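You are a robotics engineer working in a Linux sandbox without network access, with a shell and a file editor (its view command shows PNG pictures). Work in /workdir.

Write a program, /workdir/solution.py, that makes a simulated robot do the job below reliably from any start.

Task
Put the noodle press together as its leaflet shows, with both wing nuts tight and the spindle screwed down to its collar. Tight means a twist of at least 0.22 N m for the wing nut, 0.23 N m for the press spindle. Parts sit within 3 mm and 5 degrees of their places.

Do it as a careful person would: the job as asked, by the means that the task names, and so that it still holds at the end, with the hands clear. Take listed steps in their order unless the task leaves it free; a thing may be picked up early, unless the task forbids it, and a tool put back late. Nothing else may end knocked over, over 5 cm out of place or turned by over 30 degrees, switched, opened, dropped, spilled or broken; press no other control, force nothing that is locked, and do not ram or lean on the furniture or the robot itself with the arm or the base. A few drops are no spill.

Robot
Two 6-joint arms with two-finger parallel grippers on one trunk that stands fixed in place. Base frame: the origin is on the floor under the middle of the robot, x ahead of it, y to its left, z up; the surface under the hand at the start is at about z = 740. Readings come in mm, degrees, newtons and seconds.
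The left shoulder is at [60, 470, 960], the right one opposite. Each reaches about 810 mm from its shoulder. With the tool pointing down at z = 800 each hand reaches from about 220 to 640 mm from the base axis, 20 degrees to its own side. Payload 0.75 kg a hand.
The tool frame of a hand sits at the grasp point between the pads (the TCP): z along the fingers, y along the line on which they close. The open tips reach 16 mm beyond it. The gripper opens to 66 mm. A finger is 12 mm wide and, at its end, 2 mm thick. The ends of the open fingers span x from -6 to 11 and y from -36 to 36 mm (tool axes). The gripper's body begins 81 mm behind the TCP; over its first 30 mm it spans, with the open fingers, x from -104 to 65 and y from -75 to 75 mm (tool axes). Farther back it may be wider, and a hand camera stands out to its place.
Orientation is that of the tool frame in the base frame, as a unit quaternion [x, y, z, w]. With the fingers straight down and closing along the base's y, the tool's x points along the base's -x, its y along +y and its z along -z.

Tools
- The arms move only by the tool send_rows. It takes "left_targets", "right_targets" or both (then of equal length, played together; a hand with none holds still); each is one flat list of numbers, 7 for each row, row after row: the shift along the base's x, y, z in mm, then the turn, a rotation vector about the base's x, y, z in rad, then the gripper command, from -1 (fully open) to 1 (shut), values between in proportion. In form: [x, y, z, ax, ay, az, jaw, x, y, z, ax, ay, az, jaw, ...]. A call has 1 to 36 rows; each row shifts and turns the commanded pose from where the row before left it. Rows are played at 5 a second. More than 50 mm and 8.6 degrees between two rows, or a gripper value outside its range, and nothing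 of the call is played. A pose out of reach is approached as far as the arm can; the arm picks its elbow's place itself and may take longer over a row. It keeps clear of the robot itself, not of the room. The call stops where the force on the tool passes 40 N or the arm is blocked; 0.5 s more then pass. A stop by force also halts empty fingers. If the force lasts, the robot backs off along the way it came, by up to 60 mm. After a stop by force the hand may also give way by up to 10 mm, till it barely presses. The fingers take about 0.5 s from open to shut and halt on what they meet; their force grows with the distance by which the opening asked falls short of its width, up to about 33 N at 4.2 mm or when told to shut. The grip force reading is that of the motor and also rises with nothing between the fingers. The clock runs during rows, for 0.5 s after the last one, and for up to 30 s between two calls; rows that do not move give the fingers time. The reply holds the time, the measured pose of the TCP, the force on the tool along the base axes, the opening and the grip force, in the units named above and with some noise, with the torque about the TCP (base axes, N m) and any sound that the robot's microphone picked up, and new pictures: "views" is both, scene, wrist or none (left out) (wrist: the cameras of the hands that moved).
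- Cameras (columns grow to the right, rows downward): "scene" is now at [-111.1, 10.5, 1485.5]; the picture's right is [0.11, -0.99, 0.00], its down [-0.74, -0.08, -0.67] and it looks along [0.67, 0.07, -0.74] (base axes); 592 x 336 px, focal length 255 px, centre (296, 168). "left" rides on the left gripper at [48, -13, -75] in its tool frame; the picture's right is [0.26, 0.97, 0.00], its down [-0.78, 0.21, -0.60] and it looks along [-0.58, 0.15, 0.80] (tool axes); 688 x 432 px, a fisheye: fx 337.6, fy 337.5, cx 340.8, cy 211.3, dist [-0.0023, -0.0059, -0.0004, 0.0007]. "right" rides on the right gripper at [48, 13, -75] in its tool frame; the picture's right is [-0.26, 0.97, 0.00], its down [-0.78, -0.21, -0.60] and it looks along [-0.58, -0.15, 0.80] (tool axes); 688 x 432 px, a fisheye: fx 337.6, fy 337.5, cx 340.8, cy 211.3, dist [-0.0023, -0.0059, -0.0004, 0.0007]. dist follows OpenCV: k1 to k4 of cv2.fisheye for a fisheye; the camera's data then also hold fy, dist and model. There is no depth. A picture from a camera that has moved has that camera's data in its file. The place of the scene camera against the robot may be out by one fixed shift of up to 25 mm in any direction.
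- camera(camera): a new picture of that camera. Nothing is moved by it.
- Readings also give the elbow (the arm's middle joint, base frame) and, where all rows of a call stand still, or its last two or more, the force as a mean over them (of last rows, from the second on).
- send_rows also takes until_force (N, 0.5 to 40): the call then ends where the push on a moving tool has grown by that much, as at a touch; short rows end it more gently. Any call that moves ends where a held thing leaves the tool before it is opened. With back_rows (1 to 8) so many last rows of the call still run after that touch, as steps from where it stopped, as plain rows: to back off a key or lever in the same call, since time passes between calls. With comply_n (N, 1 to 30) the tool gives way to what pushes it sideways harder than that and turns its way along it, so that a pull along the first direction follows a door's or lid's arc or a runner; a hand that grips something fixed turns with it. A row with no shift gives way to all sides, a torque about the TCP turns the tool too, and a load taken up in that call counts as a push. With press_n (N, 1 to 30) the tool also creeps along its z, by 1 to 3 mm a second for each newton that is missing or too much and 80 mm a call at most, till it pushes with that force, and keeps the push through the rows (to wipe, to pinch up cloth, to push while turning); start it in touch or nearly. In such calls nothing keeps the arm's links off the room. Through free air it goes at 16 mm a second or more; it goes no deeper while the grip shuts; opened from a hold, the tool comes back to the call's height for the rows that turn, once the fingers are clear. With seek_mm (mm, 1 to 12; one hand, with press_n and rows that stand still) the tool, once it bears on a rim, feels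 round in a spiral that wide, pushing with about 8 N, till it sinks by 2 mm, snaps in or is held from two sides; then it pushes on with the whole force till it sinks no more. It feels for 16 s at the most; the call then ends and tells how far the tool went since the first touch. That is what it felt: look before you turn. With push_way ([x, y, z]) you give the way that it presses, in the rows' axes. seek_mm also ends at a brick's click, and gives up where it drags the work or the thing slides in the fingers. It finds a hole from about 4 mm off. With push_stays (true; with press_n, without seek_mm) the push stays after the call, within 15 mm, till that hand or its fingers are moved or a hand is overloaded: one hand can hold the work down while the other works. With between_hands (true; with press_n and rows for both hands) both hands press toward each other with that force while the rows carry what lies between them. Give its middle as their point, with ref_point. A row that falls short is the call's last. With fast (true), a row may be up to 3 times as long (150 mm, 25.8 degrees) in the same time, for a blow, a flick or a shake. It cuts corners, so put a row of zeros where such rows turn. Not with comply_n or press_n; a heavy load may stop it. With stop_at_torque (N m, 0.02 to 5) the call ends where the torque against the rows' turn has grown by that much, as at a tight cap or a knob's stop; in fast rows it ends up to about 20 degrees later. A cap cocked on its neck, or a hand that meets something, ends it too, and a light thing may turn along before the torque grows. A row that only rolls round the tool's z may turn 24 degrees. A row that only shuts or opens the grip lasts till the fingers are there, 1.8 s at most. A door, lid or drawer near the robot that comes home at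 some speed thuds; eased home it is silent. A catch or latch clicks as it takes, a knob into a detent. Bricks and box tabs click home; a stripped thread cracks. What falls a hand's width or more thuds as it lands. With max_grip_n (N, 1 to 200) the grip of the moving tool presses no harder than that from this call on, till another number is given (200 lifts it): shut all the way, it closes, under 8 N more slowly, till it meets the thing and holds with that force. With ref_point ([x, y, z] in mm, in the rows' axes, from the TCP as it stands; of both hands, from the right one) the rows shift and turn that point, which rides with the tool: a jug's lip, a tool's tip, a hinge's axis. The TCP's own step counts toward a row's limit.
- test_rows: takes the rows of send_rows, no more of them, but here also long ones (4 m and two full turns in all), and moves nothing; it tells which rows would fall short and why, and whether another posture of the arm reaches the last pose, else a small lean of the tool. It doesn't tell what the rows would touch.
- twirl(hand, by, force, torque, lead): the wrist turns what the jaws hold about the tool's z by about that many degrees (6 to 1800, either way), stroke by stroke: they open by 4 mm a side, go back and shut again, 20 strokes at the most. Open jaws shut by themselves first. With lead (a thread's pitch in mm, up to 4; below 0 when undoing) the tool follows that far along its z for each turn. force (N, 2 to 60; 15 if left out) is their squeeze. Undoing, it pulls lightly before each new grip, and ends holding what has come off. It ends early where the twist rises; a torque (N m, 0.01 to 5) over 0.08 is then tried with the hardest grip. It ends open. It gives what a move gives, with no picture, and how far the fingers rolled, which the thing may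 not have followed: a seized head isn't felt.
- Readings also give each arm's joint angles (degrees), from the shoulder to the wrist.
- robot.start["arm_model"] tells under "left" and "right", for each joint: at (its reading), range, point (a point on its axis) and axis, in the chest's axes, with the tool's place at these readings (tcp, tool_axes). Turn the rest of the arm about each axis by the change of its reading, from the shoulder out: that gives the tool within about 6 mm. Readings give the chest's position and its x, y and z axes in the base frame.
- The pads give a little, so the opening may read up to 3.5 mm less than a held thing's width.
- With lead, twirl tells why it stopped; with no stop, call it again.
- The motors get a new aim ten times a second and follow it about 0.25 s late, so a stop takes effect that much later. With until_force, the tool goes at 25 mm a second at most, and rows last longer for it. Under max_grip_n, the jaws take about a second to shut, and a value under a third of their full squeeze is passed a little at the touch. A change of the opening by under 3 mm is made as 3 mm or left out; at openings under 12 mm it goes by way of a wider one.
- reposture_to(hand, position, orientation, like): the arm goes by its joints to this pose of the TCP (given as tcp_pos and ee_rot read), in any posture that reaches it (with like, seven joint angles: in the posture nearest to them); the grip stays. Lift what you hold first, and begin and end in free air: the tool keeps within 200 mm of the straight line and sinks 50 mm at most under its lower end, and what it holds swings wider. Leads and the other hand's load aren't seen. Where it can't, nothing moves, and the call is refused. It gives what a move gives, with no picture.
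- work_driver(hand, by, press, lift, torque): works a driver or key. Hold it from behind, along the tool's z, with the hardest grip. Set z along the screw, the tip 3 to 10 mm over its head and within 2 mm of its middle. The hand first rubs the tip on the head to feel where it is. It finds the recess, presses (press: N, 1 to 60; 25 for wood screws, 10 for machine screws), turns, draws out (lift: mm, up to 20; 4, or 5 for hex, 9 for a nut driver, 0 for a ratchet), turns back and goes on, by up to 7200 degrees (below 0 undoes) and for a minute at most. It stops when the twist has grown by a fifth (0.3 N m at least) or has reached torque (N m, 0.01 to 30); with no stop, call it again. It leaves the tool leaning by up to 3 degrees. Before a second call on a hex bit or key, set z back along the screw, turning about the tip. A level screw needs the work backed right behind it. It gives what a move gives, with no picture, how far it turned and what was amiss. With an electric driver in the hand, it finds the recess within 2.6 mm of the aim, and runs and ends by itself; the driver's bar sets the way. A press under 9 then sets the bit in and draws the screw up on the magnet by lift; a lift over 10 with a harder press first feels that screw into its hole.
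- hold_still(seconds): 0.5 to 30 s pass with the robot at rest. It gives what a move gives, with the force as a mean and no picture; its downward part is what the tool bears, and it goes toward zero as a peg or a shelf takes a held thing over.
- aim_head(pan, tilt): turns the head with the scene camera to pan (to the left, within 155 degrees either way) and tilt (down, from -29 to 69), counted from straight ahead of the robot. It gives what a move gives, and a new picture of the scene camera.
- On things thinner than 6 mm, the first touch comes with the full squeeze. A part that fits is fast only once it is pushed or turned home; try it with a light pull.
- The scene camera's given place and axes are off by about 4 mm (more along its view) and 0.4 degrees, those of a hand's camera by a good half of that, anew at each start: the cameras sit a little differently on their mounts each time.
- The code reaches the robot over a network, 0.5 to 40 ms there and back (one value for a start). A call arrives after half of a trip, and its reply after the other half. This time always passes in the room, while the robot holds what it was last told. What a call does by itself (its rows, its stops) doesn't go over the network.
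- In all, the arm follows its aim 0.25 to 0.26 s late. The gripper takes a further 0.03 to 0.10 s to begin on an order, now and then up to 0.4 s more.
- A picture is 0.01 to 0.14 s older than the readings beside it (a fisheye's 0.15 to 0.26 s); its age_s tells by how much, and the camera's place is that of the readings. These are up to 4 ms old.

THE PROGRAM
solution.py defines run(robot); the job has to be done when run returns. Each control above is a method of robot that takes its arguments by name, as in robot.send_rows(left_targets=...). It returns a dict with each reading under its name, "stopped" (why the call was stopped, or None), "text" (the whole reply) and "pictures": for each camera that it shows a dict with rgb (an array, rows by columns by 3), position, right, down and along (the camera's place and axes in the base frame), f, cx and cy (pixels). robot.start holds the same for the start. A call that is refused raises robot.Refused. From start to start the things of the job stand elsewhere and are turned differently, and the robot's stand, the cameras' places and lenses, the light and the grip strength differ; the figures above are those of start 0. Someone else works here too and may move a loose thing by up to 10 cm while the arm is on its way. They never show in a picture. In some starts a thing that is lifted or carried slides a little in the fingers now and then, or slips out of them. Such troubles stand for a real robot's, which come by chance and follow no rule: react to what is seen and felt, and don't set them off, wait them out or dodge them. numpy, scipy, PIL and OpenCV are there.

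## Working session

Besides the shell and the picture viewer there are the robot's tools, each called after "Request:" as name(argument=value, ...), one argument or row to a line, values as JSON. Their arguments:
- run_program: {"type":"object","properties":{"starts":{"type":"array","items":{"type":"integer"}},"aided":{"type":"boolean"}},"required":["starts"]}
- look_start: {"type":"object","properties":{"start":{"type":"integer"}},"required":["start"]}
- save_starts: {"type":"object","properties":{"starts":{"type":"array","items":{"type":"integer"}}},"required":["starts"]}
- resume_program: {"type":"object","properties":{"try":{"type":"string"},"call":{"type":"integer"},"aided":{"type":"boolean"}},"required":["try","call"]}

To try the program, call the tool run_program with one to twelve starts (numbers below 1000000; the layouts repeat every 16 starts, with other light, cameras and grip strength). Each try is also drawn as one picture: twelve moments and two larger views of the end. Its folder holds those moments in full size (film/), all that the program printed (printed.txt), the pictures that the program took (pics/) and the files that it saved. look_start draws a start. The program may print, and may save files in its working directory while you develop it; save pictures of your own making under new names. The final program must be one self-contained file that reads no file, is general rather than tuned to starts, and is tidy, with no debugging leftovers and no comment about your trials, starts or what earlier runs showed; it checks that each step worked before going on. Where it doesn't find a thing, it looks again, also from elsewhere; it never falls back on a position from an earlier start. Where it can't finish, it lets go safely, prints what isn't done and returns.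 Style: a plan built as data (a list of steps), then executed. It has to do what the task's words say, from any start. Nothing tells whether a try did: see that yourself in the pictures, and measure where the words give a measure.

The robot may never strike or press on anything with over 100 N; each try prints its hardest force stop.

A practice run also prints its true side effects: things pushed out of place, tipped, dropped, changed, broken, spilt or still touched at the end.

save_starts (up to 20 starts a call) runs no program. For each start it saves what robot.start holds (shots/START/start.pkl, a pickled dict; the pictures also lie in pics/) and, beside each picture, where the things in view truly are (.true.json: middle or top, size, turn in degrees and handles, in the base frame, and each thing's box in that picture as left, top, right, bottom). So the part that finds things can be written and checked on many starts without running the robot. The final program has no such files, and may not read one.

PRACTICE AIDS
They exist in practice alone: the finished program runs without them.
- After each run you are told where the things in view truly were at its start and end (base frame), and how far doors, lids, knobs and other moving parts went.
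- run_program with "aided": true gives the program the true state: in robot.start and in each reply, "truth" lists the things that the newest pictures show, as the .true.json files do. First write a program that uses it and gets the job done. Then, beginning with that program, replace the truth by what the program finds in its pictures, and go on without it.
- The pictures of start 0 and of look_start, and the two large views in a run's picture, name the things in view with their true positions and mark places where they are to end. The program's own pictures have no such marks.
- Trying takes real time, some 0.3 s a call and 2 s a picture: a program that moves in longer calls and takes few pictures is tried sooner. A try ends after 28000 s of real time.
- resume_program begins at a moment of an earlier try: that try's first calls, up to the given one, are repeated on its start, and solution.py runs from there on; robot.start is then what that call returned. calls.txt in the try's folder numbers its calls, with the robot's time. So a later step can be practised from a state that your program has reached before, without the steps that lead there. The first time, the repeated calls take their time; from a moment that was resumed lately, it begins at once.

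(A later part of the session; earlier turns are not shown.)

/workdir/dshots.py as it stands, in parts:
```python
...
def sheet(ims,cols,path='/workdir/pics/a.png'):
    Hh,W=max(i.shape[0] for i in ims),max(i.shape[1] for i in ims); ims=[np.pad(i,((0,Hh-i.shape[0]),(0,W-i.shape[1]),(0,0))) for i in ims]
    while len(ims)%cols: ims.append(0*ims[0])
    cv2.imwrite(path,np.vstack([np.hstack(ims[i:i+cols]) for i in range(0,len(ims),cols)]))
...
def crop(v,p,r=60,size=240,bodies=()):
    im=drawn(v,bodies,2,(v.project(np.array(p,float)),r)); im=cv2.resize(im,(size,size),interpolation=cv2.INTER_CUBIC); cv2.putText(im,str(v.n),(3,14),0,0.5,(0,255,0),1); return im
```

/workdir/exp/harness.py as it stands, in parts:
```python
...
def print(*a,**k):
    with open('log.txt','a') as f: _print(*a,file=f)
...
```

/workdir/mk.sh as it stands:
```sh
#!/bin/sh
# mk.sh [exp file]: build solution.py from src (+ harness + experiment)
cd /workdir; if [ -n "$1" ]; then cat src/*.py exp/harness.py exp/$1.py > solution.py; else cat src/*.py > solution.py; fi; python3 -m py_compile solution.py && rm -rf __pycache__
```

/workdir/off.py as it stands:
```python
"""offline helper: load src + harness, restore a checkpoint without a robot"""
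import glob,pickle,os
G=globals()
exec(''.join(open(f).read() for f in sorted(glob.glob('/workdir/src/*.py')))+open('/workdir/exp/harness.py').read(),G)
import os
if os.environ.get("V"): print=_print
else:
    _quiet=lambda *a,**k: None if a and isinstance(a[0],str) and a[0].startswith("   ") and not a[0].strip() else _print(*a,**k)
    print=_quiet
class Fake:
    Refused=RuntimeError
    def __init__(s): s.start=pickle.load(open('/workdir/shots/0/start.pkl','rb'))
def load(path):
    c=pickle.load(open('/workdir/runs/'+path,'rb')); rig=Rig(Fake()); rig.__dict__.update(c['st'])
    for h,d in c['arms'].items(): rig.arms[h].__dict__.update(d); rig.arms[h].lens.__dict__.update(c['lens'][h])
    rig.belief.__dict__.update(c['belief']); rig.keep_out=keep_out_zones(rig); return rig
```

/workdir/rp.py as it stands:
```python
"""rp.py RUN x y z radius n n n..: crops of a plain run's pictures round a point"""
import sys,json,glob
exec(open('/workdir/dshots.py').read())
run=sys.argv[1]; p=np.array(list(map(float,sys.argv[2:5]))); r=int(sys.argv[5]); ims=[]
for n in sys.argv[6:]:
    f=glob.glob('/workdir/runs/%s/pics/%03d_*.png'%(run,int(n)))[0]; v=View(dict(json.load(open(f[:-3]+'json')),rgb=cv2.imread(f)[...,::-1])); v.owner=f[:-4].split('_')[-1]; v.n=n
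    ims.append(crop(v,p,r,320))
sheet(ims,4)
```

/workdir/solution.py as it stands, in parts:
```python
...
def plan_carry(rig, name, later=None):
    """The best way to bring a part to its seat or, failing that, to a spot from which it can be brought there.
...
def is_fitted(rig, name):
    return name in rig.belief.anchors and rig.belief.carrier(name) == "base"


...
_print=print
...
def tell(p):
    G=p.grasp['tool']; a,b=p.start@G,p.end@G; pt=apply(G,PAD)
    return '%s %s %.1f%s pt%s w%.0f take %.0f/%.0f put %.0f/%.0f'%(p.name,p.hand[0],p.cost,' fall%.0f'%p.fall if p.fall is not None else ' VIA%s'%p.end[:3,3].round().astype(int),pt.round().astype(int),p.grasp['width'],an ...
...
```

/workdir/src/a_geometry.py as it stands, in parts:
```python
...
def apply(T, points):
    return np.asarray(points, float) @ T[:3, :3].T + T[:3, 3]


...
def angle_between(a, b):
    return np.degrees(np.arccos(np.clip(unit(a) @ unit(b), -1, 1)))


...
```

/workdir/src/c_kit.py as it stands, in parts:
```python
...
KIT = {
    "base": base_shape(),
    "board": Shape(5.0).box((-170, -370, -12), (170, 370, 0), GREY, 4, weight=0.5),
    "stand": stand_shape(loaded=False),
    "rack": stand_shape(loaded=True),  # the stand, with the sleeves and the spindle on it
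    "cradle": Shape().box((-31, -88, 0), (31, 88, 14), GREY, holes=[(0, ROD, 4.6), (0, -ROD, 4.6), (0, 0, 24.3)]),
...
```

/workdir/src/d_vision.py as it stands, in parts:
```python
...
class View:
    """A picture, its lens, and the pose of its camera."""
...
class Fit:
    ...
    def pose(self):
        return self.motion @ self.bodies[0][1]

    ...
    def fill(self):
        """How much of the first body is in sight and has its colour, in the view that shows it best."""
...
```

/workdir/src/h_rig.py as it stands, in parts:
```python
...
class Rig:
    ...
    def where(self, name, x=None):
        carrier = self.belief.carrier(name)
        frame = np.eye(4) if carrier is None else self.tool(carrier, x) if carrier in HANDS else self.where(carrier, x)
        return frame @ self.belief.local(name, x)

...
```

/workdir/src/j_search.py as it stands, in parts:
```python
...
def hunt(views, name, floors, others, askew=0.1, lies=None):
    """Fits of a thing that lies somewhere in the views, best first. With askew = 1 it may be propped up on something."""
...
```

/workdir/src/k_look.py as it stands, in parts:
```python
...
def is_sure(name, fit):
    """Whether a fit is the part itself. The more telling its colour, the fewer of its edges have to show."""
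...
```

```bash
cd /workdir; grep -v "look \|settle" runs/060_start1030/log.txt | cut -c1-200 | head -40
```

```text
    gauge 0.87/161 z2.1 
    gauge 0.84/156 z1.7 
    lay stand at[ 577 -315  775] t0 err[-0.   0.   0.2] y-90 t0 dz0.2 
    seen_in_seat nut right False lost 
    hunt nut right 22/0.46[513   8 945] -17/0.13[ 616 -106  761] (7s)
    hunt nut right  (4s)
    examine nut right False (5s)
    hunt nut right 57/0.54[610 -93 764] -9/0.25[612 -90 756] 
    lay nut right at[613 -88 760] t123 err[ 0.4 -0.1  0.2] y108 t124 dz2.0 
    examine nut right True (3s)
    plan_carry PLAN nut right l inf fall2 pt[ 0 -8 16] w39 take 25/-176 put 147/80 
    rake from at[613 -88 760] t123 err[ 0.4 -0.1  0.2] y108 t124
      #32 glide [636. -60. 792.] off [1.7 2.2 8.7] F [-10.2, -5.1, 7.4]
       at[613 -88 760] t123 err[ 0.4 -0.1  0.2] y108 t124 [([507.0, -60.0, 857.0], -90.0, 0)]
      #34 glide [ 636. -165.  792.] off [-1.1  7.2  7.4] F [10.3, 4.2, -1.9]
       at[613 -88 760] t123 err[ 2.4 93.9 -0.8] y111 t98 [([507.0, -60.0, 857.0], -90.0, 0)]
      #36 glide [ 635. -158.  836.] off [ 0.2 -0.4 -1. ] F [10.7, 3.1, -4.9]
       at[ 613 -141  760] t123 err[ 3.3 43.4  0.2] y113 t90 [([507.0, -60.0, 857.0], -90.0, 0)]
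raked at[ 613 -141  760] t123 err[ 3.3 43.4  0.2] y113 t90
    hunt nut right 80/0.60[ 606 -190  758] 79/0.60[ 606 -190  758] 
    lay nut right at[ 610 -183  761] t90 err[0.4 0.8 1.1] y113 t90 dz3.2 
    examine nut right True (4s)
    plan_carry PLAN nut right r 6.0 VIA[ 386 -111  761] pt[ 0  9 16] w39 take 18/-126 put 18/-78 (6s)
    refind nut right True 0.55/96 z1.1 at[ 609 -184  761] t90 err[-0.7  0.2  0.8] y113 t90
    refind nut right True 0.58/124 z1.2 at[ 609 -184  761] t90 err[-0.6  0.3  0.6] y113 t90
    take width 39.1 grip off [ 0.3  0.  -4.7] [0.  0.3 0. ] 
 #57 send_rows STOPPED stopped in row 23 (right hand): the held thing left the tool; the commanded pose is now the measured one []
Setback at 'nut': the nut right has slipped out of the fingers.
    hunt nut right 14/0.37[ 401 -131  760] -22/0.15[ 401 -122  762] (6s)
    hunt nut right 91/0.57[ 400 -129  764] 89/0.57[ 400 -129  765] 
    lay nut right at[ 390 -117  760] t125 err[ 0.4 -0.1  0.3] y-156 t124 dz2.2 
    examine nut right True (3s)
    plan_carry PLAN nut right r 2.0 fall0 pt[ 0 -8 16] w39 take 45/114 put 80/-120 
    refind nut right True 0.48/70 z1.2 at[ 390 -115  760] t125 err[-0.   2.1 -0. ] y-156 t124
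    refind nut right True 0.52/99 z1.0 at[ 390 -115  760] t124 err[ 0.2  1.8 -0.3] y-156 t124
    take width 39.4 grip off [-3.2  0.  -0.5] [ 0.  -0.2  0. ] 
    refind nut right False 0.36/21 z0.6 at[ 508 -129  988] t2 err[ 0.4  1.6 -0.3] y150 t2
    line_up [ 0.1 -0.8 13.4] [ 0.  -0.2  0. ] doubt 0.54 
    watch pla[0,1] t0 die[0,0] t0 bar[0,1] t0 pis[1,2] t0 bel [ -0.9 -68.7 202.2] [ -0.1  -0.1 -29.7] 
    enter True feel=False off [-1.3  0.7  0.2] [-0.  -0.1  0.3] 
```

```bash
cd /workdir; grep -c "would meet" runs/0[345]*/log.txt | grep -v ":0"; grep -h "stopped on its way" runs/0[345]*/log.txt | grep "^ \[" | wc -l; grep -H "stopped on its way" runs/05*/log.txt | grep " \[" | cut -c1-120; python3 - <<'E'
import json,glob
F=sorted(glob.glob('/workdir/runs/057_start1036/pics/*.json'),key=lambda f:int(f.split('/')[-1].split('_')[0]))
for f in F:
    n=int(f.split('/')[-1].split('_')[0])
    if 290<n<640: print(f.split('/')[-1][:-5],[round(x) for x in json.load(open(f))['position']],end='; ')
E
```

```text
runs/050_start87/log.txt:36
2
runs/050_start87/log.txt: [3 #227 the right arm was stopped on its way]
294_left [429, 181, 993]; 296_left [429, 181, 993]; 312_left [430, 209, 973]; 315_right [463, -345, 968]; 319_right [532, -258, 987]; 321_right [417, -246, 973]; 323_right [415, -244, 943]; 329_right [350, -112, 1132]; 331_left [328, 48, 1027]; 336_left [211, -154, 1008]; 341_left [211, -154, 1008]; 343_left [211, -154, 1008]; 359_right [433, -228, 972]; 362_left [504, 448, 946]; 365_left [350, 292, 967]; 369_left [483, 301, 912]; 371_left [481, 302, 878]; 374_right [186, -9, 1047]; 377_left [506, 447, 946]; 380_left [351, 290, 969]; 382_left [393, 318, 907]; 384_left [388, 316, 877]; 392_left [416, -23, 1086]; 395_right [250, -62, 994]; 397_right [252, -66, 992];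 399_right [250, -62, 996]; 402_right [250, -62, 996]; 404_right [250, -62, 996]; 407_left [415, -25, 1086]; 409_right [279, -112, 998]; 413_right [440, -206, 1005]; 416_right [241, -8, 995]; 419_right [241, -8, 995]; 421_right [241, -8, 995]; 430_right [213, 60, 1032]; 433_right [253, -136, 893]; 435_right [336, -131, 907]; 438_right [351, -106, 903]; 440_right [352, -106, 875]; 453_right [314, 82, 963]; 455_left [474, 166, 1023]; 459_left [529, 55, 1049]; 464_left [529, 55, 1049]; 466_left [529, 55, 1049]; 469_right [310, 85, 954]; 472_left [502, 144, 1011]; 474_left [503, 140, 1012]; 476_left [503, 140, 1011]; 481_left [503, 140, 1011]; 483_left [503, 140, 1011]; 486_right [312, 86, 957]; 488_left [505, 141, 1013]; 490_left [505, 140, 1014]; 492_left [504, 141, 1012]; 497_left [504, 141, 1012]; 499_left [503, 141, 1012]; 507_right [185, -10, 1048]; 510_left [380, 196, 1016]; 514_left [392, 17, 1113]; 
```

```bash
cd /workdir; python3 - <<'E'
import pickle,numpy as np
L=pickle.load(open('runs/050_start87/log.pkl','rb'))
k=0
for n,name,a,r in L:
    if 'would meet' in r['text']:
        k+=1
        if k%5==1: print(n,r['right_tcp_pos'],r['right_joint angles'],r['right_elbow'],'L',r['left_tcp_pos'],[l for l in r['text'].split('\n') if 'reach' in l][0][60:230])
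E
python3 rp.py 057_start1036 407 60 975 70 453 455 459 464 466 469 472 481 483 492 497 499 510 514
```

```text
209 [204.2, -326.1, 823.8] [41.8, -15.2, 0.0, 162.1, 12.1, 15.7, 124.3] [44.0, -484.0, 1265.1] L [501.8, 67.8, 959.5] ow 4 (row 4: the arm would meet the robot's body; short by 20.0 mm and 1.0 degrees)
215 [204.4, -326.3, 823.9] [41.8, -15.3, 0.0, 162.2, 12.0, 15.6, 124.4] [44.0, -484.0, 1265.1] L [501.8, 67.9, 959.6] ow 1 (row 1: the arm would meet the robot's body; short by 32.0 mm and 1.0 degrees)
230 [197.7, -496.1, 884.8] [9.1, -47.0, 0.0, 163.5, -17.5, 52.3, 3.0] [-116.0, -498.1, 1208.2] L [319.2, 425.9, 1061.6] ow 4 (row 4: the arm would meet the robot's body; short by 33.0 mm and 3.0 degrees)
237 [185.6, -501.5, 902.7] [10.9, -54.6, 0.0, 162.5, -18.2, 60.9, 4.0] [-146.0, -510.2, 1181.8] L [319.2, 425.9, 1061.6] ow 2 (row 2: the arm would meet the robot's body; short by 20.0 mm and 2.0 degrees)
242 [175.3, -507.4, 912.8] [10.3, -59.8, 0.0, 161.9, -18.2, 66.1, 10.6] [-166.2, -511.0, 1161.9] L [319.2, 425.9, 1061.6] ow 4 (row 4: the arm would meet the robot's body; short by 9.0 mm and 1.0 degrees)
247 [175.4, -511.5, 911.5] [10.8, -60.8, 0.0, 162.9, -20.0, 65.7, 18.0] [-169.0, -514.1, 1158.0] L [319.2, 425.9, 1061.5] ow 2 (row 2: the arm would meet the robot's body; short by 20.0 mm and 3.0 degrees)
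252 [166.2, -504.3, 915.3] [10.7, -63.9, 0.0, 162.1, -16.6, 69.4, 26.1] [-179.1, -515.1, 1146.0] L [319.2, 425.9, 1061.5] ow 4 (row 4: the arm would meet the robot's body; short by 8.0 mm and 1.0 degrees)
257 [169.3, -515.9, 911.6] [10.4, -63.7, 0.0, 163.6, -20.7, 67.4, 30.4] [-179.2, -513.9, 1146.1] L [319.2, 425.9, 1061.5] ow 2 (row 2: the arm would meet the robot's body; short by 14.0 mm and 3.0 degrees)
```

View /workdir/pics/a.png

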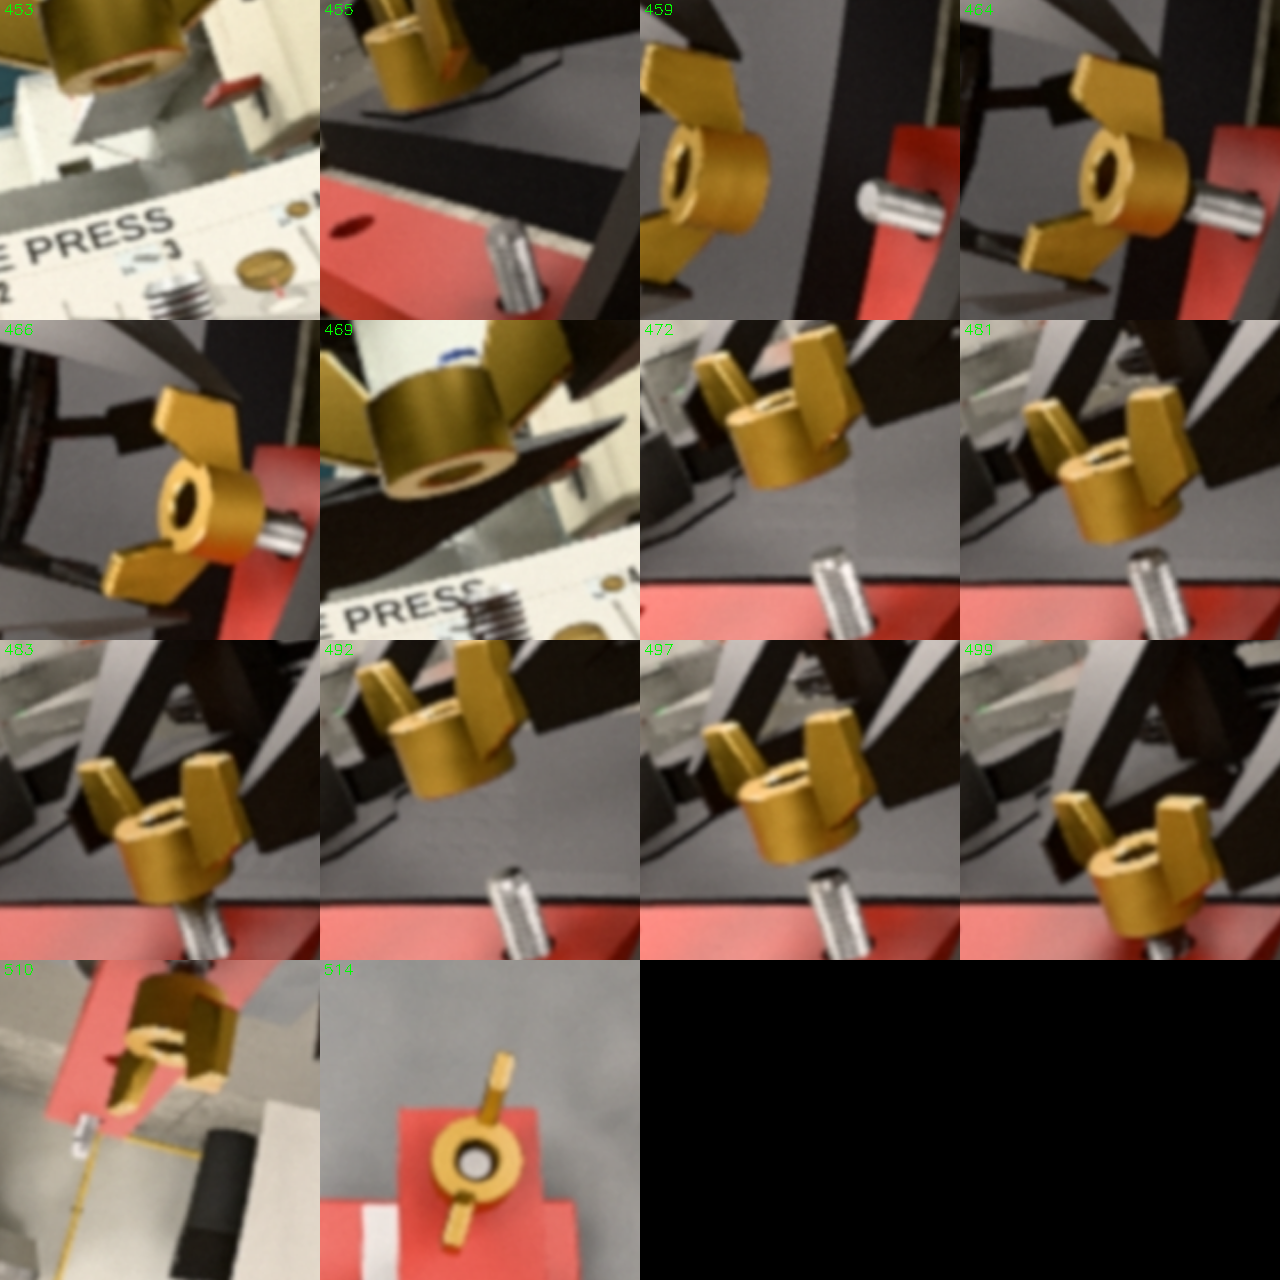

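```bash
cd /workdir; cat > t40.py <<'E'
exec(open('off.py').read())
for cp in ('056_start133','039_start40','050_start86','056_start142','050_start89'):
    import glob
    for k in (9,10):
        try: rig=load(cp+'/cp_%02d.pkl'%k)
        except Exception as e: continue
        if is_fitted(rig,'sleeve right') and not is_fitted(rig,'bar'): _print(cp,tell(plan_carry(rig,'bar')))
E
python3 t40.py | grep -v "^   "; ./mk.sh; cp solution.py old/solution_final2.py; awk 'length>150' solution.py | wc -l
```

```text
056_start133 bar l 0.7 fall0 pt[ 0  0 12] w32 take 45/85 put 45/90
039_start40 bar l 0.7 fall0 pt[ 0 15 12] w32 take 50/89 put 50/89
050_start86 bar l 1.0 fall0 pt[ 0 30 12] w32 take 55/90 put 55/90
056_start142 bar l 0.8 fall0 pt[ 0  0 12] w32 take 45/81 put 45/90
050_start89 bar l 0.7 fall0 pt[ 0  0 12] w32 take 45/90 put 45/90
0
```

Request:
run_program(
  starts=[1043,1045,1047,1053,1054,1055],
)

```text
start 1043: the program ran to its end; ended at 2650 s after 974 calls; force stops 0; side effects: none; picture: runs/061_start1043/film.png
truly, at the start (base frame, mm): cradle plate middle [276.0, 287.0, 759.0], turned -110.0 degrees; noodle die middle [256.0, -68.0, 764.0], turned 1.0 degrees; press barrel middle [443.0, 227.0, 789.0], turned -14.0 degrees; piston middle [438.0, 337.0, 781.0], turned 103.0 degrees; spacer sleeve middle [477.0, -207.0, 807.0], turned -90.0 degrees; spacer sleeve middle [477.0, -257.0, 807.0], turned -90.0 degrees; cross bar middle [375.0, 318.0, 760.0], turned 86.0 degrees; wing nut middle [221.0, 31.0, 748.0], turned -109.0 degrees; wing nut middle [394.0, -243.0, 761.0], turned -118.0 degrees; press spindle middle [477.0, -315.0, 803.0], turned 0.0 degrees; press base middle [407.0, -10.0, 857.0], turned -90.0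 degrees; noodle press board middle [407.0, -10.0, 746.0], turned -90.0 degrees; drying stand middle [477.0, -265.0, 775.0], turned -90.0 degrees; noodle press leaflet middle [722.0, -20.0, 873.0], turned -91.0 degrees
truly, at the end (base frame, mm): cradle plate middle [408.0, -9.0, 834.0], turned 90.0 degrees; noodle die middle [407.0, -10.0, 845.0], turned -88.0 degrees; press barrel middle [407.0, -10.0, 881.0], turned 171.0 degrees; piston middle [407.0, -11.0, 872.0], turned 133.0 degrees; spacer sleeve middle [407.0, 60.0, 886.0], turned -13.0 degrees; spacer sleeve middle [407.0, -80.0, 886.0], turned 46.0 degrees; cross bar middle [406.0, -10.0, 939.0], turned -90.0 degrees; wing nut middle [407.0, 60.0, 958.0], turned -53.0 degrees; wing nut middle [407.0, -80.0, 958.0], turned 156.0 degrees; press spindle middle [406.0, -10.0, 950.0], turned 30.0 degrees; drying stand middle [476.0, -266.0, 775.0], turned -89.0 degrees; staff t-shirt middle [574.0, 523.0, 784.0], its own corners (two of the hem, then the upper outer ends) [[480.0, 514.0, 744.0], [584.0, 542.0, 742.0], [493.0, 393.0, 752.0], [504.0, 582.0, 741.0]], the middle of its top edge [685.0, 490.0, 745.0], 12% lying open
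Done: find the press.
Setback at 'find the parts': the nut right is nowhere to be seen.
Done: find the parts.
Done: fetch parts that will be hard to reach.
Done: slide the cradle plate down the rods.
Done: set the die in the cradle, cup up.
Done: stand the barrel in the die.
Done: drop the piston into the barrel, seat up.
Done: see that the barrel stands in the middle.
Done: put the first sleeve on its rod.
Done: put the second sleeve on its rod.
Done: lay the cross bar on the sleeves.
Setback at 'screw the first wing nut tight': the right arm was stopped on its way.
Setback at 'screw the first wing nut tight': the right arm was stopped on its way.
Done: screw the first wing nut tight.
Done: screw the second wing nut tight.
Done: screw the spindle down to its collar.

start 1045: the program ran to its end; ended at 2316 s after 884 calls; force stops 0; side effects: none; picture: runs/061_start1045/film.png
truly, at the start (base frame, mm): cradle plate middle [292.0, 140.0, 759.0], turned -90.0 degrees; noodle die middle [467.0, 70.0, 764.0], turned -90.0 degrees; press barrel middle [526.0, 224.0, 789.0], turned 179.0 degrees; piston middle [430.0, 303.0, 769.0], turned -19.0 degrees; spacer sleeve middle [477.0, -307.0, 807.0], turned -90.0 degrees; spacer sleeve middle [477.0, -357.0, 807.0], turned -90.0 degrees; cross bar middle [362.0, 159.0, 760.0], turned -95.0 degrees; wing nut middle [228.0, -178.0, 750.0], turned 0.0 degrees; wing nut middle [374.0, -344.0, 761.0], turned -167.0 degrees; press spindle middle [477.0, -415.0, 803.0], turned 0.0 degrees; press base middle [407.0, -110.0, 857.0], turned -90.0 degrees; drying stand middle [477.0, -365.0, 775.0], turned -90.0 degrees; noodle press board middle [407.0, -110.0, 746.0], turned -90.0 degrees; noodle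 press leaflet middle [721.0, -91.0, 873.0], turned -89.0 degrees
truly, at the end (base frame, mm): cradle plate middle [407.0, -111.0, 834.0], turned -90.0 degrees; noodle die middle [407.0, -111.0, 845.0], turned -44.0 degrees; press barrel middle [407.0, -111.0, 881.0], turned 104.0 degrees; piston middle [407.0, -112.0, 872.0], turned 158.0 degrees; spacer sleeve middle [407.0, -40.0, 886.0], turned -166.0 degrees; spacer sleeve middle [406.0, -180.0, 886.0], turned 102.0 degrees; cross bar middle [407.0, -109.0, 939.0], turned -90.0 degrees; wing nut middle [407.0, -40.0, 958.0], turned -23.0 degrees; wing nut middle [407.0, -180.0, 958.0], turned 137.0 degrees; press spindle middle [407.0, -109.0, 950.0], turned -76.0 degrees; drying stand middle [477.0, -365.0, 775.0], turned -90.0 degrees; staff t-shirt middle [574.0, 423.0, 784.0], its own corners (two of the hem, then the upper outer ends) [[480.0, 414.0, 744.0], [584.0, 442.0, 742.0], [493.0, 293.0, 752.0], [504.0, 482.0, 741.0]], the middle of its top edge [685.0, 390.0, 745.0], 12% lying open; folded staff t-shirt middle [407.0, 681.0, 769.0], turned -89.0 degrees; folded staff t-shirt middle [401.0, 675.0, 750.0], turned -91.0 degrees; press base middle [407.0, -110.0, 857.0], turned -90.0 degrees
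Done: find the press.
Done: find the parts.
Done: fetch parts that will be hard to reach.
Done: slide the cradle plate down the rods.
Done: set the die in the cradle, cup up.
Done: stand the barrel in the die.
Done: drop the piston into the barrel, seat up.
Done: see that the barrel stands in the middle.
Done: put the first sleeve on its rod.
Done: put the second sleeve on its rod.
Done: lay the cross bar on the sleeves.
Done: screw the first wing nut tight.
Done: screw the second wing nut tight.
Done: screw the spindle down to its collar.

start 1047: the program ran to its end; ended at 2786 s after 1091 calls; force stops 0; side effects: none; picture: runs/061_start1047/film.png
truly, at the start (base frame, mm): cradle plate middle [392.0, 240.0, 759.0], turned -90.0 degrees; noodle die middle [584.0, 144.0, 764.0], turned 167.0 degrees; press barrel middle [617.0, 234.0, 789.0], turned -153.0 degrees; piston middle [548.0, 274.0, 781.0], turned -177.0 degrees; spacer sleeve middle [577.0, -207.0, 807.0], turned -90.0 degrees; spacer sleeve middle [577.0, -257.0, 807.0], turned -90.0 degrees; cross bar middle [477.0, 216.0, 760.0], turned 82.0 degrees; wing nut middle [666.0, -108.0, 761.0], turned 85.0 degrees; wing nut middle [478.0, -284.0, 761.0], turned 25.0 degrees; press spindle middle [577.0, -315.0, 803.0], turned 0.0 degrees; press base middle [507.0, -10.0, 857.0], turned -90.0 degrees; folded staff t-shirt middle [507.0, 781.0, 769.0], turned -89.0 degrees; folded staff t-shirt middle [501.0, 775.0, 750.0], turned -91.0 degrees; noodle press board middle [507.0, -10.0, 746.0], turned -90.0 degrees; drying stand middle [577.0, -265.0, 775.0], turned -90.0 degrees
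truly, at the end (base frame, mm): cradle plate middle [507.0, -9.0, 834.0], turned -90.0 degrees; noodle die middle [506.0, -10.0, 845.0], turned -178.0 degrees; press barrel middle [507.0, -11.0, 881.0], turned -89.0 degrees; piston middle [506.0, -10.0, 872.0], turned -107.0 degrees; spacer sleeve middle [507.0, 60.0, 886.0], turned -75.0 degrees; spacer sleeve middle [507.0, -80.0, 886.0], turned 38.0 degrees; cross bar middle [506.0, -9.0, 939.0], turned 90.0 degrees; wing nut middle [507.0, -80.0, 958.0], turned 34.0 degrees; wing nut middle [507.0, 60.0, 958.0], turned -129.0 degrees; press spindle middle [506.0, -9.0, 950.0], turned 45.0 degrees; drying stand middle [577.0, -266.0, 775.0], turned -90.0 degrees
Done: find the press.
Done: find the parts.
Done: fetch parts that will be hard to reach.
Done: slide the cradle plate down the rods.
Done: set the die in the cradle, cup up.
Done: stand the barrel in the die.
Done: drop the piston into the barrel, seat up.
Done: see that the barrel stands in the middle.
Done: put the first sleeve on its rod.
Done: put the second sleeve on its rod.
Done: lay the cross bar on the sleeves.
Done: screw the first wing nut tight.
Done: screw the second wing nut tight.
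Done: screw the spindle down to its collar.

start 1053: the program ran to its end; ended at 2959 s after 1160 calls; force stops 0; side effects: none; picture: runs/061_start1053/film.png
truly, at the start (base frame, mm): cradle plate middle [392.0, 340.0, 759.0], turned -90.0 degrees; noodle die middle [617.0, 261.0, 764.0], turned -11.0 degrees; press barrel middle [583.0, 398.0, 789.0], turned 29.0 degrees; piston middle [509.0, 497.0, 769.0], turned 48.0 degrees; spacer sleeve middle [577.0, -107.0, 807.0], turned -90.0 degrees; spacer sleeve middle [577.0, -157.0, 807.0], turned -90.0 degrees; cross bar middle [482.0, 340.0, 760.0], turned -90.0 degrees; wing nut middle [629.0, -275.0, 761.0], turned -154.0 degrees; wing nut middle [348.0, -55.0, 761.0], turned -55.0 degrees; press spindle middle [577.0, -215.0, 803.0], turned 0.0 degrees; press base middle [507.0, 90.0, 857.0], turned -90.0 degrees; noodle press board middle [507.0, 90.0, 746.0], turned -90.0 degrees; drying stand middle [577.0, -165.0, 775.0], turned -90.0 degrees
truly, at the end (base frame, mm): cradle plate middle [508.0, 90.0, 834.0], turned 90.0 degrees; noodle die middle [507.0, 90.0, 845.0], turned -72.0 degrees; press barrel middle [508.0, 90.0, 881.0], turned -148.0 degrees; piston middle [507.0, 90.0, 872.0], turned -58.0 degrees; spacer sleeve middle [507.0, 161.0, 886.0], turned -47.0 degrees; spacer sleeve middle [507.0, 19.0, 886.0], turned 16.0 degrees; cross bar middle [507.0, 90.0, 939.0], turned -89.0 degrees; wing nut middle [507.0, 20.0, 958.0], turned 102.0 degrees; wing nut middle [507.0, 160.0, 958.0], turned 89.0 degrees; press spindle middle [507.0, 90.0, 950.0], turned 45.0 degrees
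Done: find the press.
Done: find the parts.
Done: fetch parts that will be hard to reach.
Done: slide the cradle plate down the rods.
Done: set the die in the cradle, cup up.
Done: stand the barrel in the die.
Done: drop the piston into the barrel, seat up.
Done: see that the barrel stands in the middle.
Done: put the first sleeve on its rod.
Done: put the second sleeve on its rod.
Done: lay the cross bar on the sleeves.
Done: screw the first wing nut tight.
Done: screw the second wing nut tight.
Done: screw the spindle down to its collar.

start 1054: the program ran to its end; ended at 4096 s after 1419 calls; force stops 0; side effects: none; picture: runs/061_start1054/film.png
truly, at the start (base frame, mm): cradle plate middle [385.0, 322.0, 759.0], turned -85.0 degrees; noodle die middle [326.0, 77.0, 760.0], turned -18.0 degrees; press barrel middle [531.0, 398.0, 777.0], turned -179.0 degrees; piston middle [622.0, 334.0, 781.0], turned 162.0 degrees; spacer sleeve middle [577.0, -207.0, 807.0], turned -90.0 degrees; spacer sleeve middle [577.0, -257.0, 807.0], turned -90.0 degrees; cross bar middle [554.0, 266.0, 760.0], turned 81.0 degrees; wing nut middle [460.0, -389.0, 750.0], turned 97.0 degrees; wing nut middle [399.0, -45.0, 761.0], turned -86.0 degrees; press spindle middle [577.0, -315.0, 803.0], turned 0.0 degrees; press base middle [507.0, -10.0, 857.0], turned -90.0 degrees; noodle press board middle [507.0, -10.0, 746.0], turned -90.0 degrees
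truly, at the end (base frame, mm): cradle plate middle [507.0, -11.0, 834.0], turned 89.0 degrees; noodle die middle [506.0, -10.0, 845.0], turned 137.0 degrees; press barrel middle [507.0, -10.0, 881.0], turned 152.0 degrees; piston middle [508.0, -10.0, 872.0], turned 117.0 degrees; spacer sleeve middle [506.0, 61.0, 886.0], turned -75.0 degrees; spacer sleeve middle [506.0, -79.0, 886.0], turned 35.0 degrees; cross bar middle [506.0, -9.0, 939.0], turned 89.0 degrees; wing nut middle [506.0, -80.0, 958.0], turned 48.0 degrees; wing nut middle [507.0, 60.0, 958.0], turned -44.0 degrees; press spindle middle [506.0, -9.0, 950.0], turned 44.0 degrees; drying stand middle [578.0, -265.0, 775.0], turned -91.0 degrees
Done: find the press.
Done: find the parts.
Done: fetch parts that will be hard to reach.
Done: slide the cradle plate down the rods.
Setback at 'set the die in the cradle, cup up': the die is nowhere to be seen.
Setback at 'set the die in the cradle, cup up': the die is nowhere to be seen.
Setback at 'set the die in the cradle, cup up': the die is nowhere to be seen.
Setback at 'set the die in the cradle, cup up': the die is nowhere to be seen.
Setback at 'set the die in the cradle, cup up': the die is not where it was.
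Done: set the die in the cradle, cup up.
Done: stand the barrel in the die.
Done: drop the piston into the barrel, seat up.
Done: see that the barrel stands in the middle.
Done: put the first sleeve on its rod.
Done: put the second sleeve on its rod.
Done: lay the cross bar on the sleeves.
Setback at 'screw the first wing nut tight': the nut left has slipped out of the fingers.
Done: screw the first wing nut tight.
Setback at 'screw the second wing nut tight': the nut right has slipped out of the fingers.
Done: screw the second wing nut tight.
Done: screw the spindle down to its collar.

start 1055: the program ran to its end; ended at 2334 s after 889 calls; force stops 0; side effects: none; picture: runs/061_start1055/film.png
truly, at the start (base frame, mm): cradle plate middle [292.0, 339.0, 759.0], turned -99.0 degrees; noodle die middle [241.0, 171.0, 764.0], turned -30.0 degrees; press barrel middle [491.0, 299.0, 789.0], turned -90.0 degrees; piston middle [472.0, 369.0, 781.0], turned -135.0 degrees; spacer sleeve middle [477.0, -157.0, 807.0], turned -90.0 degrees; spacer sleeve middle [477.0, -207.0, 807.0], turned -90.0 degrees; cross bar middle [382.0, 290.0, 760.0], turned -90.0 degrees; wing nut middle [224.0, -36.0, 749.0], turned 63.0 degrees; wing nut middle [282.0, 85.0, 761.0], turned 101.0 degrees; press spindle middle [477.0, -265.0, 803.0], turned 0.0 degrees; press base middle [407.0, 40.0, 857.0], turned -90.0 degrees; noodle press board middle [407.0, 40.0, 746.0], turned -90.0 degrees; drying stand middle [477.0, -215.0, 775.0], turned -90.0 degrees; staff t-shirt middle [574.0, 572.0, 784.0], its own corners (two of the hem, then the upper outer ends) [[480.0, 564.0, 744.0], [585.0, 591.0, 742.0], [494.0, 443.0, 752.0], [504.0, 632.0, 741.0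]], the middle of its top edge [685.0, 540.0, 745.0], 12% lying open; noodle press leaflet middle [730.0, 10.0, 873.0], turned -101.0 degrees
truly, at the end (base frame, mm): cradle plate middle [407.0, 39.0, 834.0], turned 90.0 degrees; noodle die middle [406.0, 40.0, 845.0], turned 126.0 degrees; press barrel middle [407.0, 40.0, 881.0], turned 63.0 degrees; piston middle [408.0, 41.0, 872.0], turned 121.0 degrees; spacer sleeve middle [408.0, 110.0, 886.0], turned -74.0 degrees; spacer sleeve middle [408.0, -30.0, 886.0], turned -105.0 degrees; cross bar middle [407.0, 40.0, 939.0], turned 90.0 degrees; wing nut middle [407.0, -30.0, 958.0], turned 64.0 degrees; wing nut middle [407.0, 110.0, 958.0], turned 20.0 degrees; press spindle middle [407.0, 40.0, 950.0], turned 90.0 degrees; drying stand middle [476.0, -217.0, 775.0], turned -90.0 degrees; staff t-shirt middle [574.0, 572.0, 784.0], its own corners (two of the hem, then the upper outer ends) [[480.0, 564.0, 744.0], [585.0, 591.0, 742.0], [494.0, 443.0, 752.0], [504.0, 632.0, 741.0]], the middle of its top edge [685.0, 540.0, 745.0], 12% lying open
Done: find the press.
Done: find the parts.
Done: fetch parts that will be hard to reach.
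Done: slide the cradle plate down the rods.
Setback at 'set the die in the cradle, cup up': the die is not where it was.
Done: set the die in the cradle, cup up.
Done: stand the barrel in the die.
Done: drop the piston into the barrel, seat up.
Done: see that the barrel stands in the middle.
Done: put the first sleeve on its rod.
Done: put the second sleeve on its rod.
Done: lay the cross bar on the sleeves.
Done: screw the first wing nut tight.
Done: screw the second wing nut tight.
Done: screw the spindle down to its collar.
```

```bash
cd /workdir; cat > pl.py <<'E'
import json,glob,sys
F=sorted(glob.glob('/workdir/runs/%s/pics/*.json'%sys.argv[1]),key=lambda f:int(f.split('/')[-1].split('_')[0]))
for f in F:
    n=int(f.split('/')[-1].split('_')[0])
    if int(sys.argv[2])<=n<=int(sys.argv[3]): print('%d%s'%(n,f.split('_')[-1][0]),*([] if 'scene' in f else [round(x) for x in json.load(open(f))['position']]),end='; ')
E
python3 pl.py 061_start1054 0 420
```

```text
0l 296 225 1111; 0s; 0r 239 -4 1132; 4s; 6l 380 103 1078; 11r 376 -114 1076; 15l 554 424 1065; 17l 545 229 1067; 22l 457 40 1073; 27r 470 -403 1068; 29r 534 -171 1068; 32s; 35r 446 -464 876; 39r 541 -418 911; 43r 384 -114 893; 46r 319 -39 891; 52l 399 436 975; 54l 213 374 941; 57l 402 303 913; 59l 400 305 876; 69l 476 -9 1082; 71r 402 -181 1003; 75r 584 -148 966; 80r 584 -148 966; 82r 584 -148 966; 84r 584 -148 966; 86r 584 -147 965; 90r 583 -146 962; 94r 582 -146 961; 99r 582 -146 961; 103r 582 -146 960; 107r 583 -147 960; 111r 584 -149 960; 116r 583 -147 960; 127r 395 -189 904; 130l 278 142 896; 132l 243 42 902; 135l 238 121 1141; 137l 307 77 1071; 139s; 141l 278 144 898; 143l 242 42 902; 147r 477 -359 954; 149r 486 -240 918; 153l 478 495 1048; 155l 546 231 1067; 158l 458 38 1073; 162r 472 -402 1067; 164r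 536 -174 1067; 166s; 168l 258 501 906; 171l 365 483 938; 173l 504 432 1066; 176l 483 389 1054; 178l 521 190 1047; 181r 392 -234 1069; 185r 645 -481 1054; 187s; 189l 506 518 911; 191l 538 391 917; 195l 293 119 911; 197l 254 17 915; 200r 371 -5 1184; 204l 360 185 1151; 206l 307 78 1072; 208s; 210l 275 144 894; 212l 242 40 901; 215r 478 -359 954; 217r 499 -199 956; 222l 479 493 1050; 224l 547 231 1068; 227l 456 39 1074; 231r 471 -401 1067; 233r 536 -172 1067; 235s; 237l 260 506 904; 240l 368 487 936; 242l 503 432 1066; 244l 482 389 1053; 246l 522 189 1048; 250r 392 -235 1070; 253r 645 -480 1053; 255s; 257l 483 486 890; 260l 535 390 918; 263r 264 -513 905; 267r 374 -502 940; 271r 371 -6 1185; 274l 359 184 1151; 276l 308 79 1071; 279s; 281l 278 144 894; 283l 242 41 901; 285l 562 324 1147; 287l 547 231 1068; 290l 455 38 1073; 294r 471 -401 1068; 296r 534 -171 1067; 298s; 300l 261 501 906; 303l 369 481 939; 307r 480 -362 946; 309r 510 -261 967; 313l 506 430 1062; 315l 482 389 1053; 317l 522 190 1048; 320r 391 -233 1069; 323r 644 -481 1053; 325s; 327l 515 491 887; 330l 534 386 919; 333r 291 -476 905; 335r 380 -420 909; 339r 449 -93 1105; 342l 359 186 1147; 344l 310 79 1071; 346s; 348l 275 143 894; 350l 244 42 901; 353r 450 -319 951; 355r 540 -226 980; 358l 478 497 1049; 360l 546 231 1068; 364l 458 39 1074; 367r 470 -400 1068; 369r 536 -173 1066; 371s; 373l 265 500 906; 376l 371 482 939; 378l 502 431 1066; 380l 482 390 1053; 382l 523 191 1048; 385r 392 -234 1069; 388r 644 -480 1052; 391s; 393r 262 -527 905; 396r 376 -516 941; 400l 515 496 888; 403l 534 387 919; 406r 372 -7 1187; 410l 359 186 1147; 412l 306 78 1072; 414s; 416l 276 142 897; 418l 243 42 903; 
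```

View /workdir/runs/061_start1054/film.png

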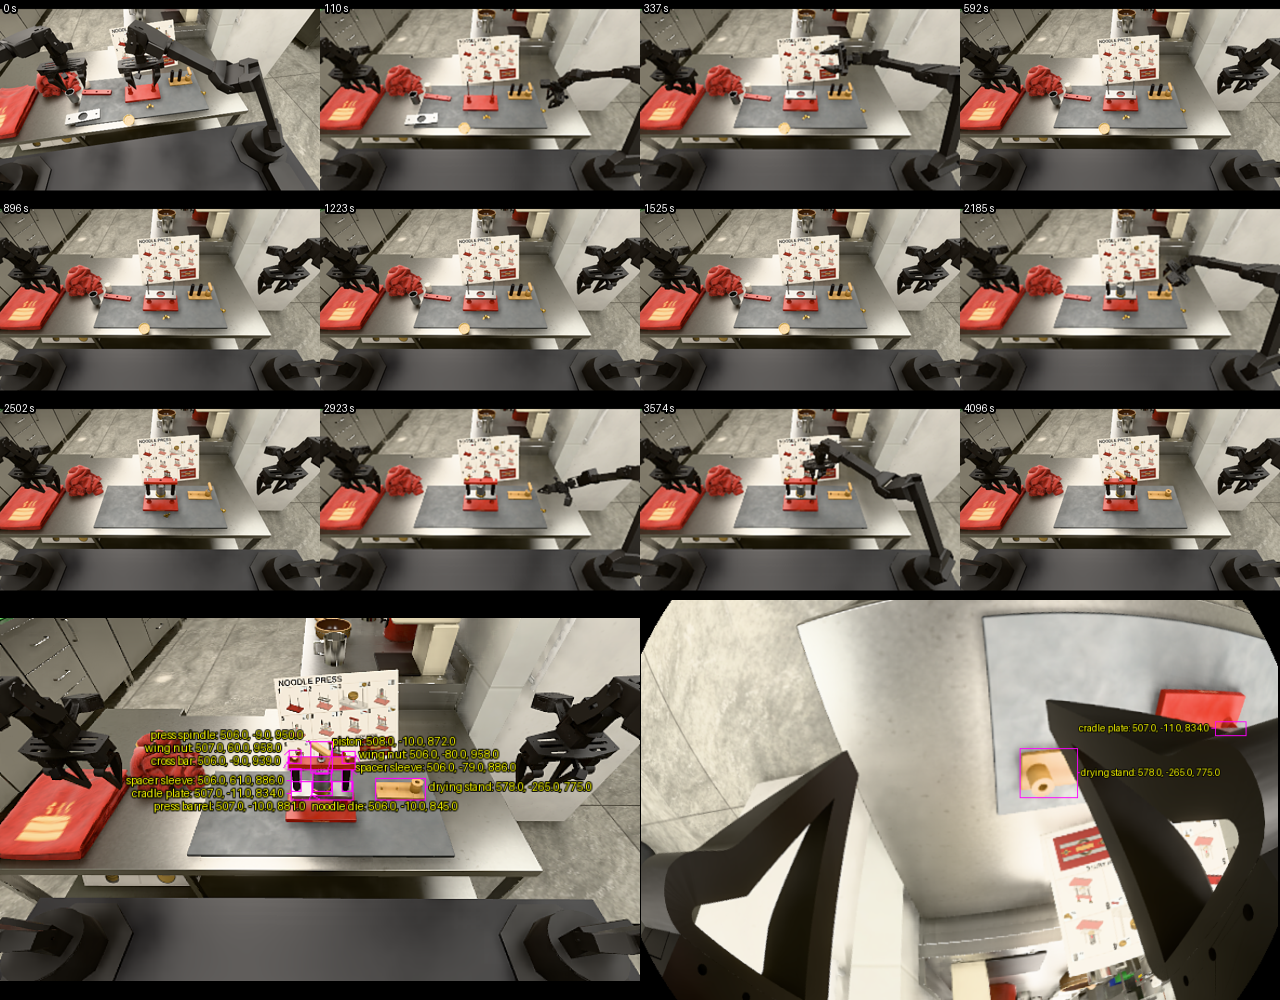

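```bash
cd /workdir; cat > t41.py <<'E'
import sys,json,glob
exec(open('/workdir/dshots.py').read())
def V(run,n):
    f=glob.glob('/workdir/runs/%s/pics/%03d_*.png'%(run,int(n)))[0]; v=View(dict(json.load(open(f[:-3]+'json')),rgb=cv2.imread(f)[...,::-1])); v.owner=f[:-4].split('_')[-1]; v.n=n; v.blockers=[]; return v
if __name__=='__main__':
  ims=[]
  for n in (130,132,141,143,137,416,418,22):
    v=V('061_start1054',n); p=np.array([326,77,760.])
    floor=(752,lambda q:np.where(np.linalg.norm((q-p)[:,:2],axis=1)<70,746.,np.nan))
    fits=hunt([v],'die',[floor],[],1)
    if fits:
        f=fits[0]; print(n,'share %.2f sup %.0f fill %.2f'%(f.share,f.support,f.fill()),is_sure('die',f),apply(f.pose,KIT['die'].centre),'tilt %.0f'%angle_between(f.pose[:3,2],Z))
    ims.append(crop(v,p,110,320,[(KIT['die'],fits[0].pose)] if fits else ()))
  sheet(ims,4)
E
python3 t41.py; sed -n '/^class View/,/^class Edges/p' src/d_vision.py | sed -n '1,200p' | grep -n "def patches" -A22; grep -n "def fill" -A16 src/d_vision.py
```

```text
130 share 0.32 sup 111 fill 0.38 False [326.6  68.2 749.4] tilt 27
132 share 0.48 sup 107 fill 0.40 False [330.8  63.9 753.5] tilt 146
141 share 0.35 sup 87 fill 0.43 False [323.9  70.2 756. ] tilt 151
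143 share 0.46 sup 119 fill 0.43 False [327.3  62.2 762.1] tilt 137
137 share 0.49 sup 92 fill 0.84 True [335.9  64.9 751.1] tilt 13
416 share 0.33 sup 114 fill 0.40 False [326.2  68.5 750.7] tilt 36
418 share 0.48 sup 107 fill 0.38 False [331.   63.9 753.5] tilt 147
58:    def patches(self, colour, blur):
59-        """How much of a colour there is round each pixel."""
60-        if (colour, blur) not in self._cache:
61-            self._cache[colour, blur] = cv2.GaussianBlur(self.likeness()[..., colour], (0, 0), blur)
62-        return self._cache[colour, blur]
63-
64-    def fields(self, blur):
65-        """Blurred maps for the coarse search: edge direction, and the slopes of redness and yellowness."""
66-        if blur not in self._cache:
67-            if "edges" not in self._cache:
68-                self._cache["edges"] = edge_field(self.rgb)
69-            edges = cv2.GaussianBlur(self._cache["edges"], (0, 0), blur) * np.float32(0.7 * np.hypot(blur, 1.5))
70-            edges /= np.maximum(np.linalg.norm(edges, axis=2, keepdims=True), 1)
71-            maps = [edges]
72-            for colour in (RED, YELLOW):
73-                soft = cv2.GaussianBlur(self.likeness()[..., colour], (0, 0), blur) * np.float32(2.5 * blur / 8)
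74-                maps.append(np.dstack([cv2.Sobel(soft, cv2.CV_32F, 1, 0), cv2.Sobel(soft, cv2.CV_32F, 0, 1)]))
75-            self._cache[blur] = maps
76-        return self._cache[blur]
77-
78-    def cast(self, bodies, rays):
79-        """Distance to, and colour of, the first of the (shape, pose) bodies along each ray."""
80-        depth, colour = np.full(len(rays), np.inf), np.zeros(len(rays), int)
211:    def fill(self):
212-        """How much of the first body is in sight and has its colour, in the view that shows it best."""
213-        shape, shares = self.bodies[0][0], []
214-        points = apply(self.pose, np.random.default_rng(0).uniform(shape.corners.min(0), shape.corners.max(0), (400, 3)))
215-        for view in self.views:
216-            uv, rays = view.project(points), unit(points - view.pose[:3, 3])
217-            depth, colour = view.cast([(shape, self.pose)], rays)
218-            shown = view.inside(uv) & (depth < view.cast([*self.others, *view.blockers], rays)[0])
219-            column, row = np.rint(uv[shown]).astype(int).T
220-            shares.append(view.likeness()[row, column, colour[shown]].sum() / (np.isfinite(depth).sum() + 1))
221-        return max(shares)
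222-
223-    def edges(self, step=3.0):
224-        motion = self.motion
225-        bodies = [(shape, motion @ T) for shape, T in self.bodies]
226-        found = [Edges(view, bodies, self.others, step) for view in self.views]
227-        frame = pose(apply(motion, self.frame[:3, 3]), self.frame[:3, :3])
```

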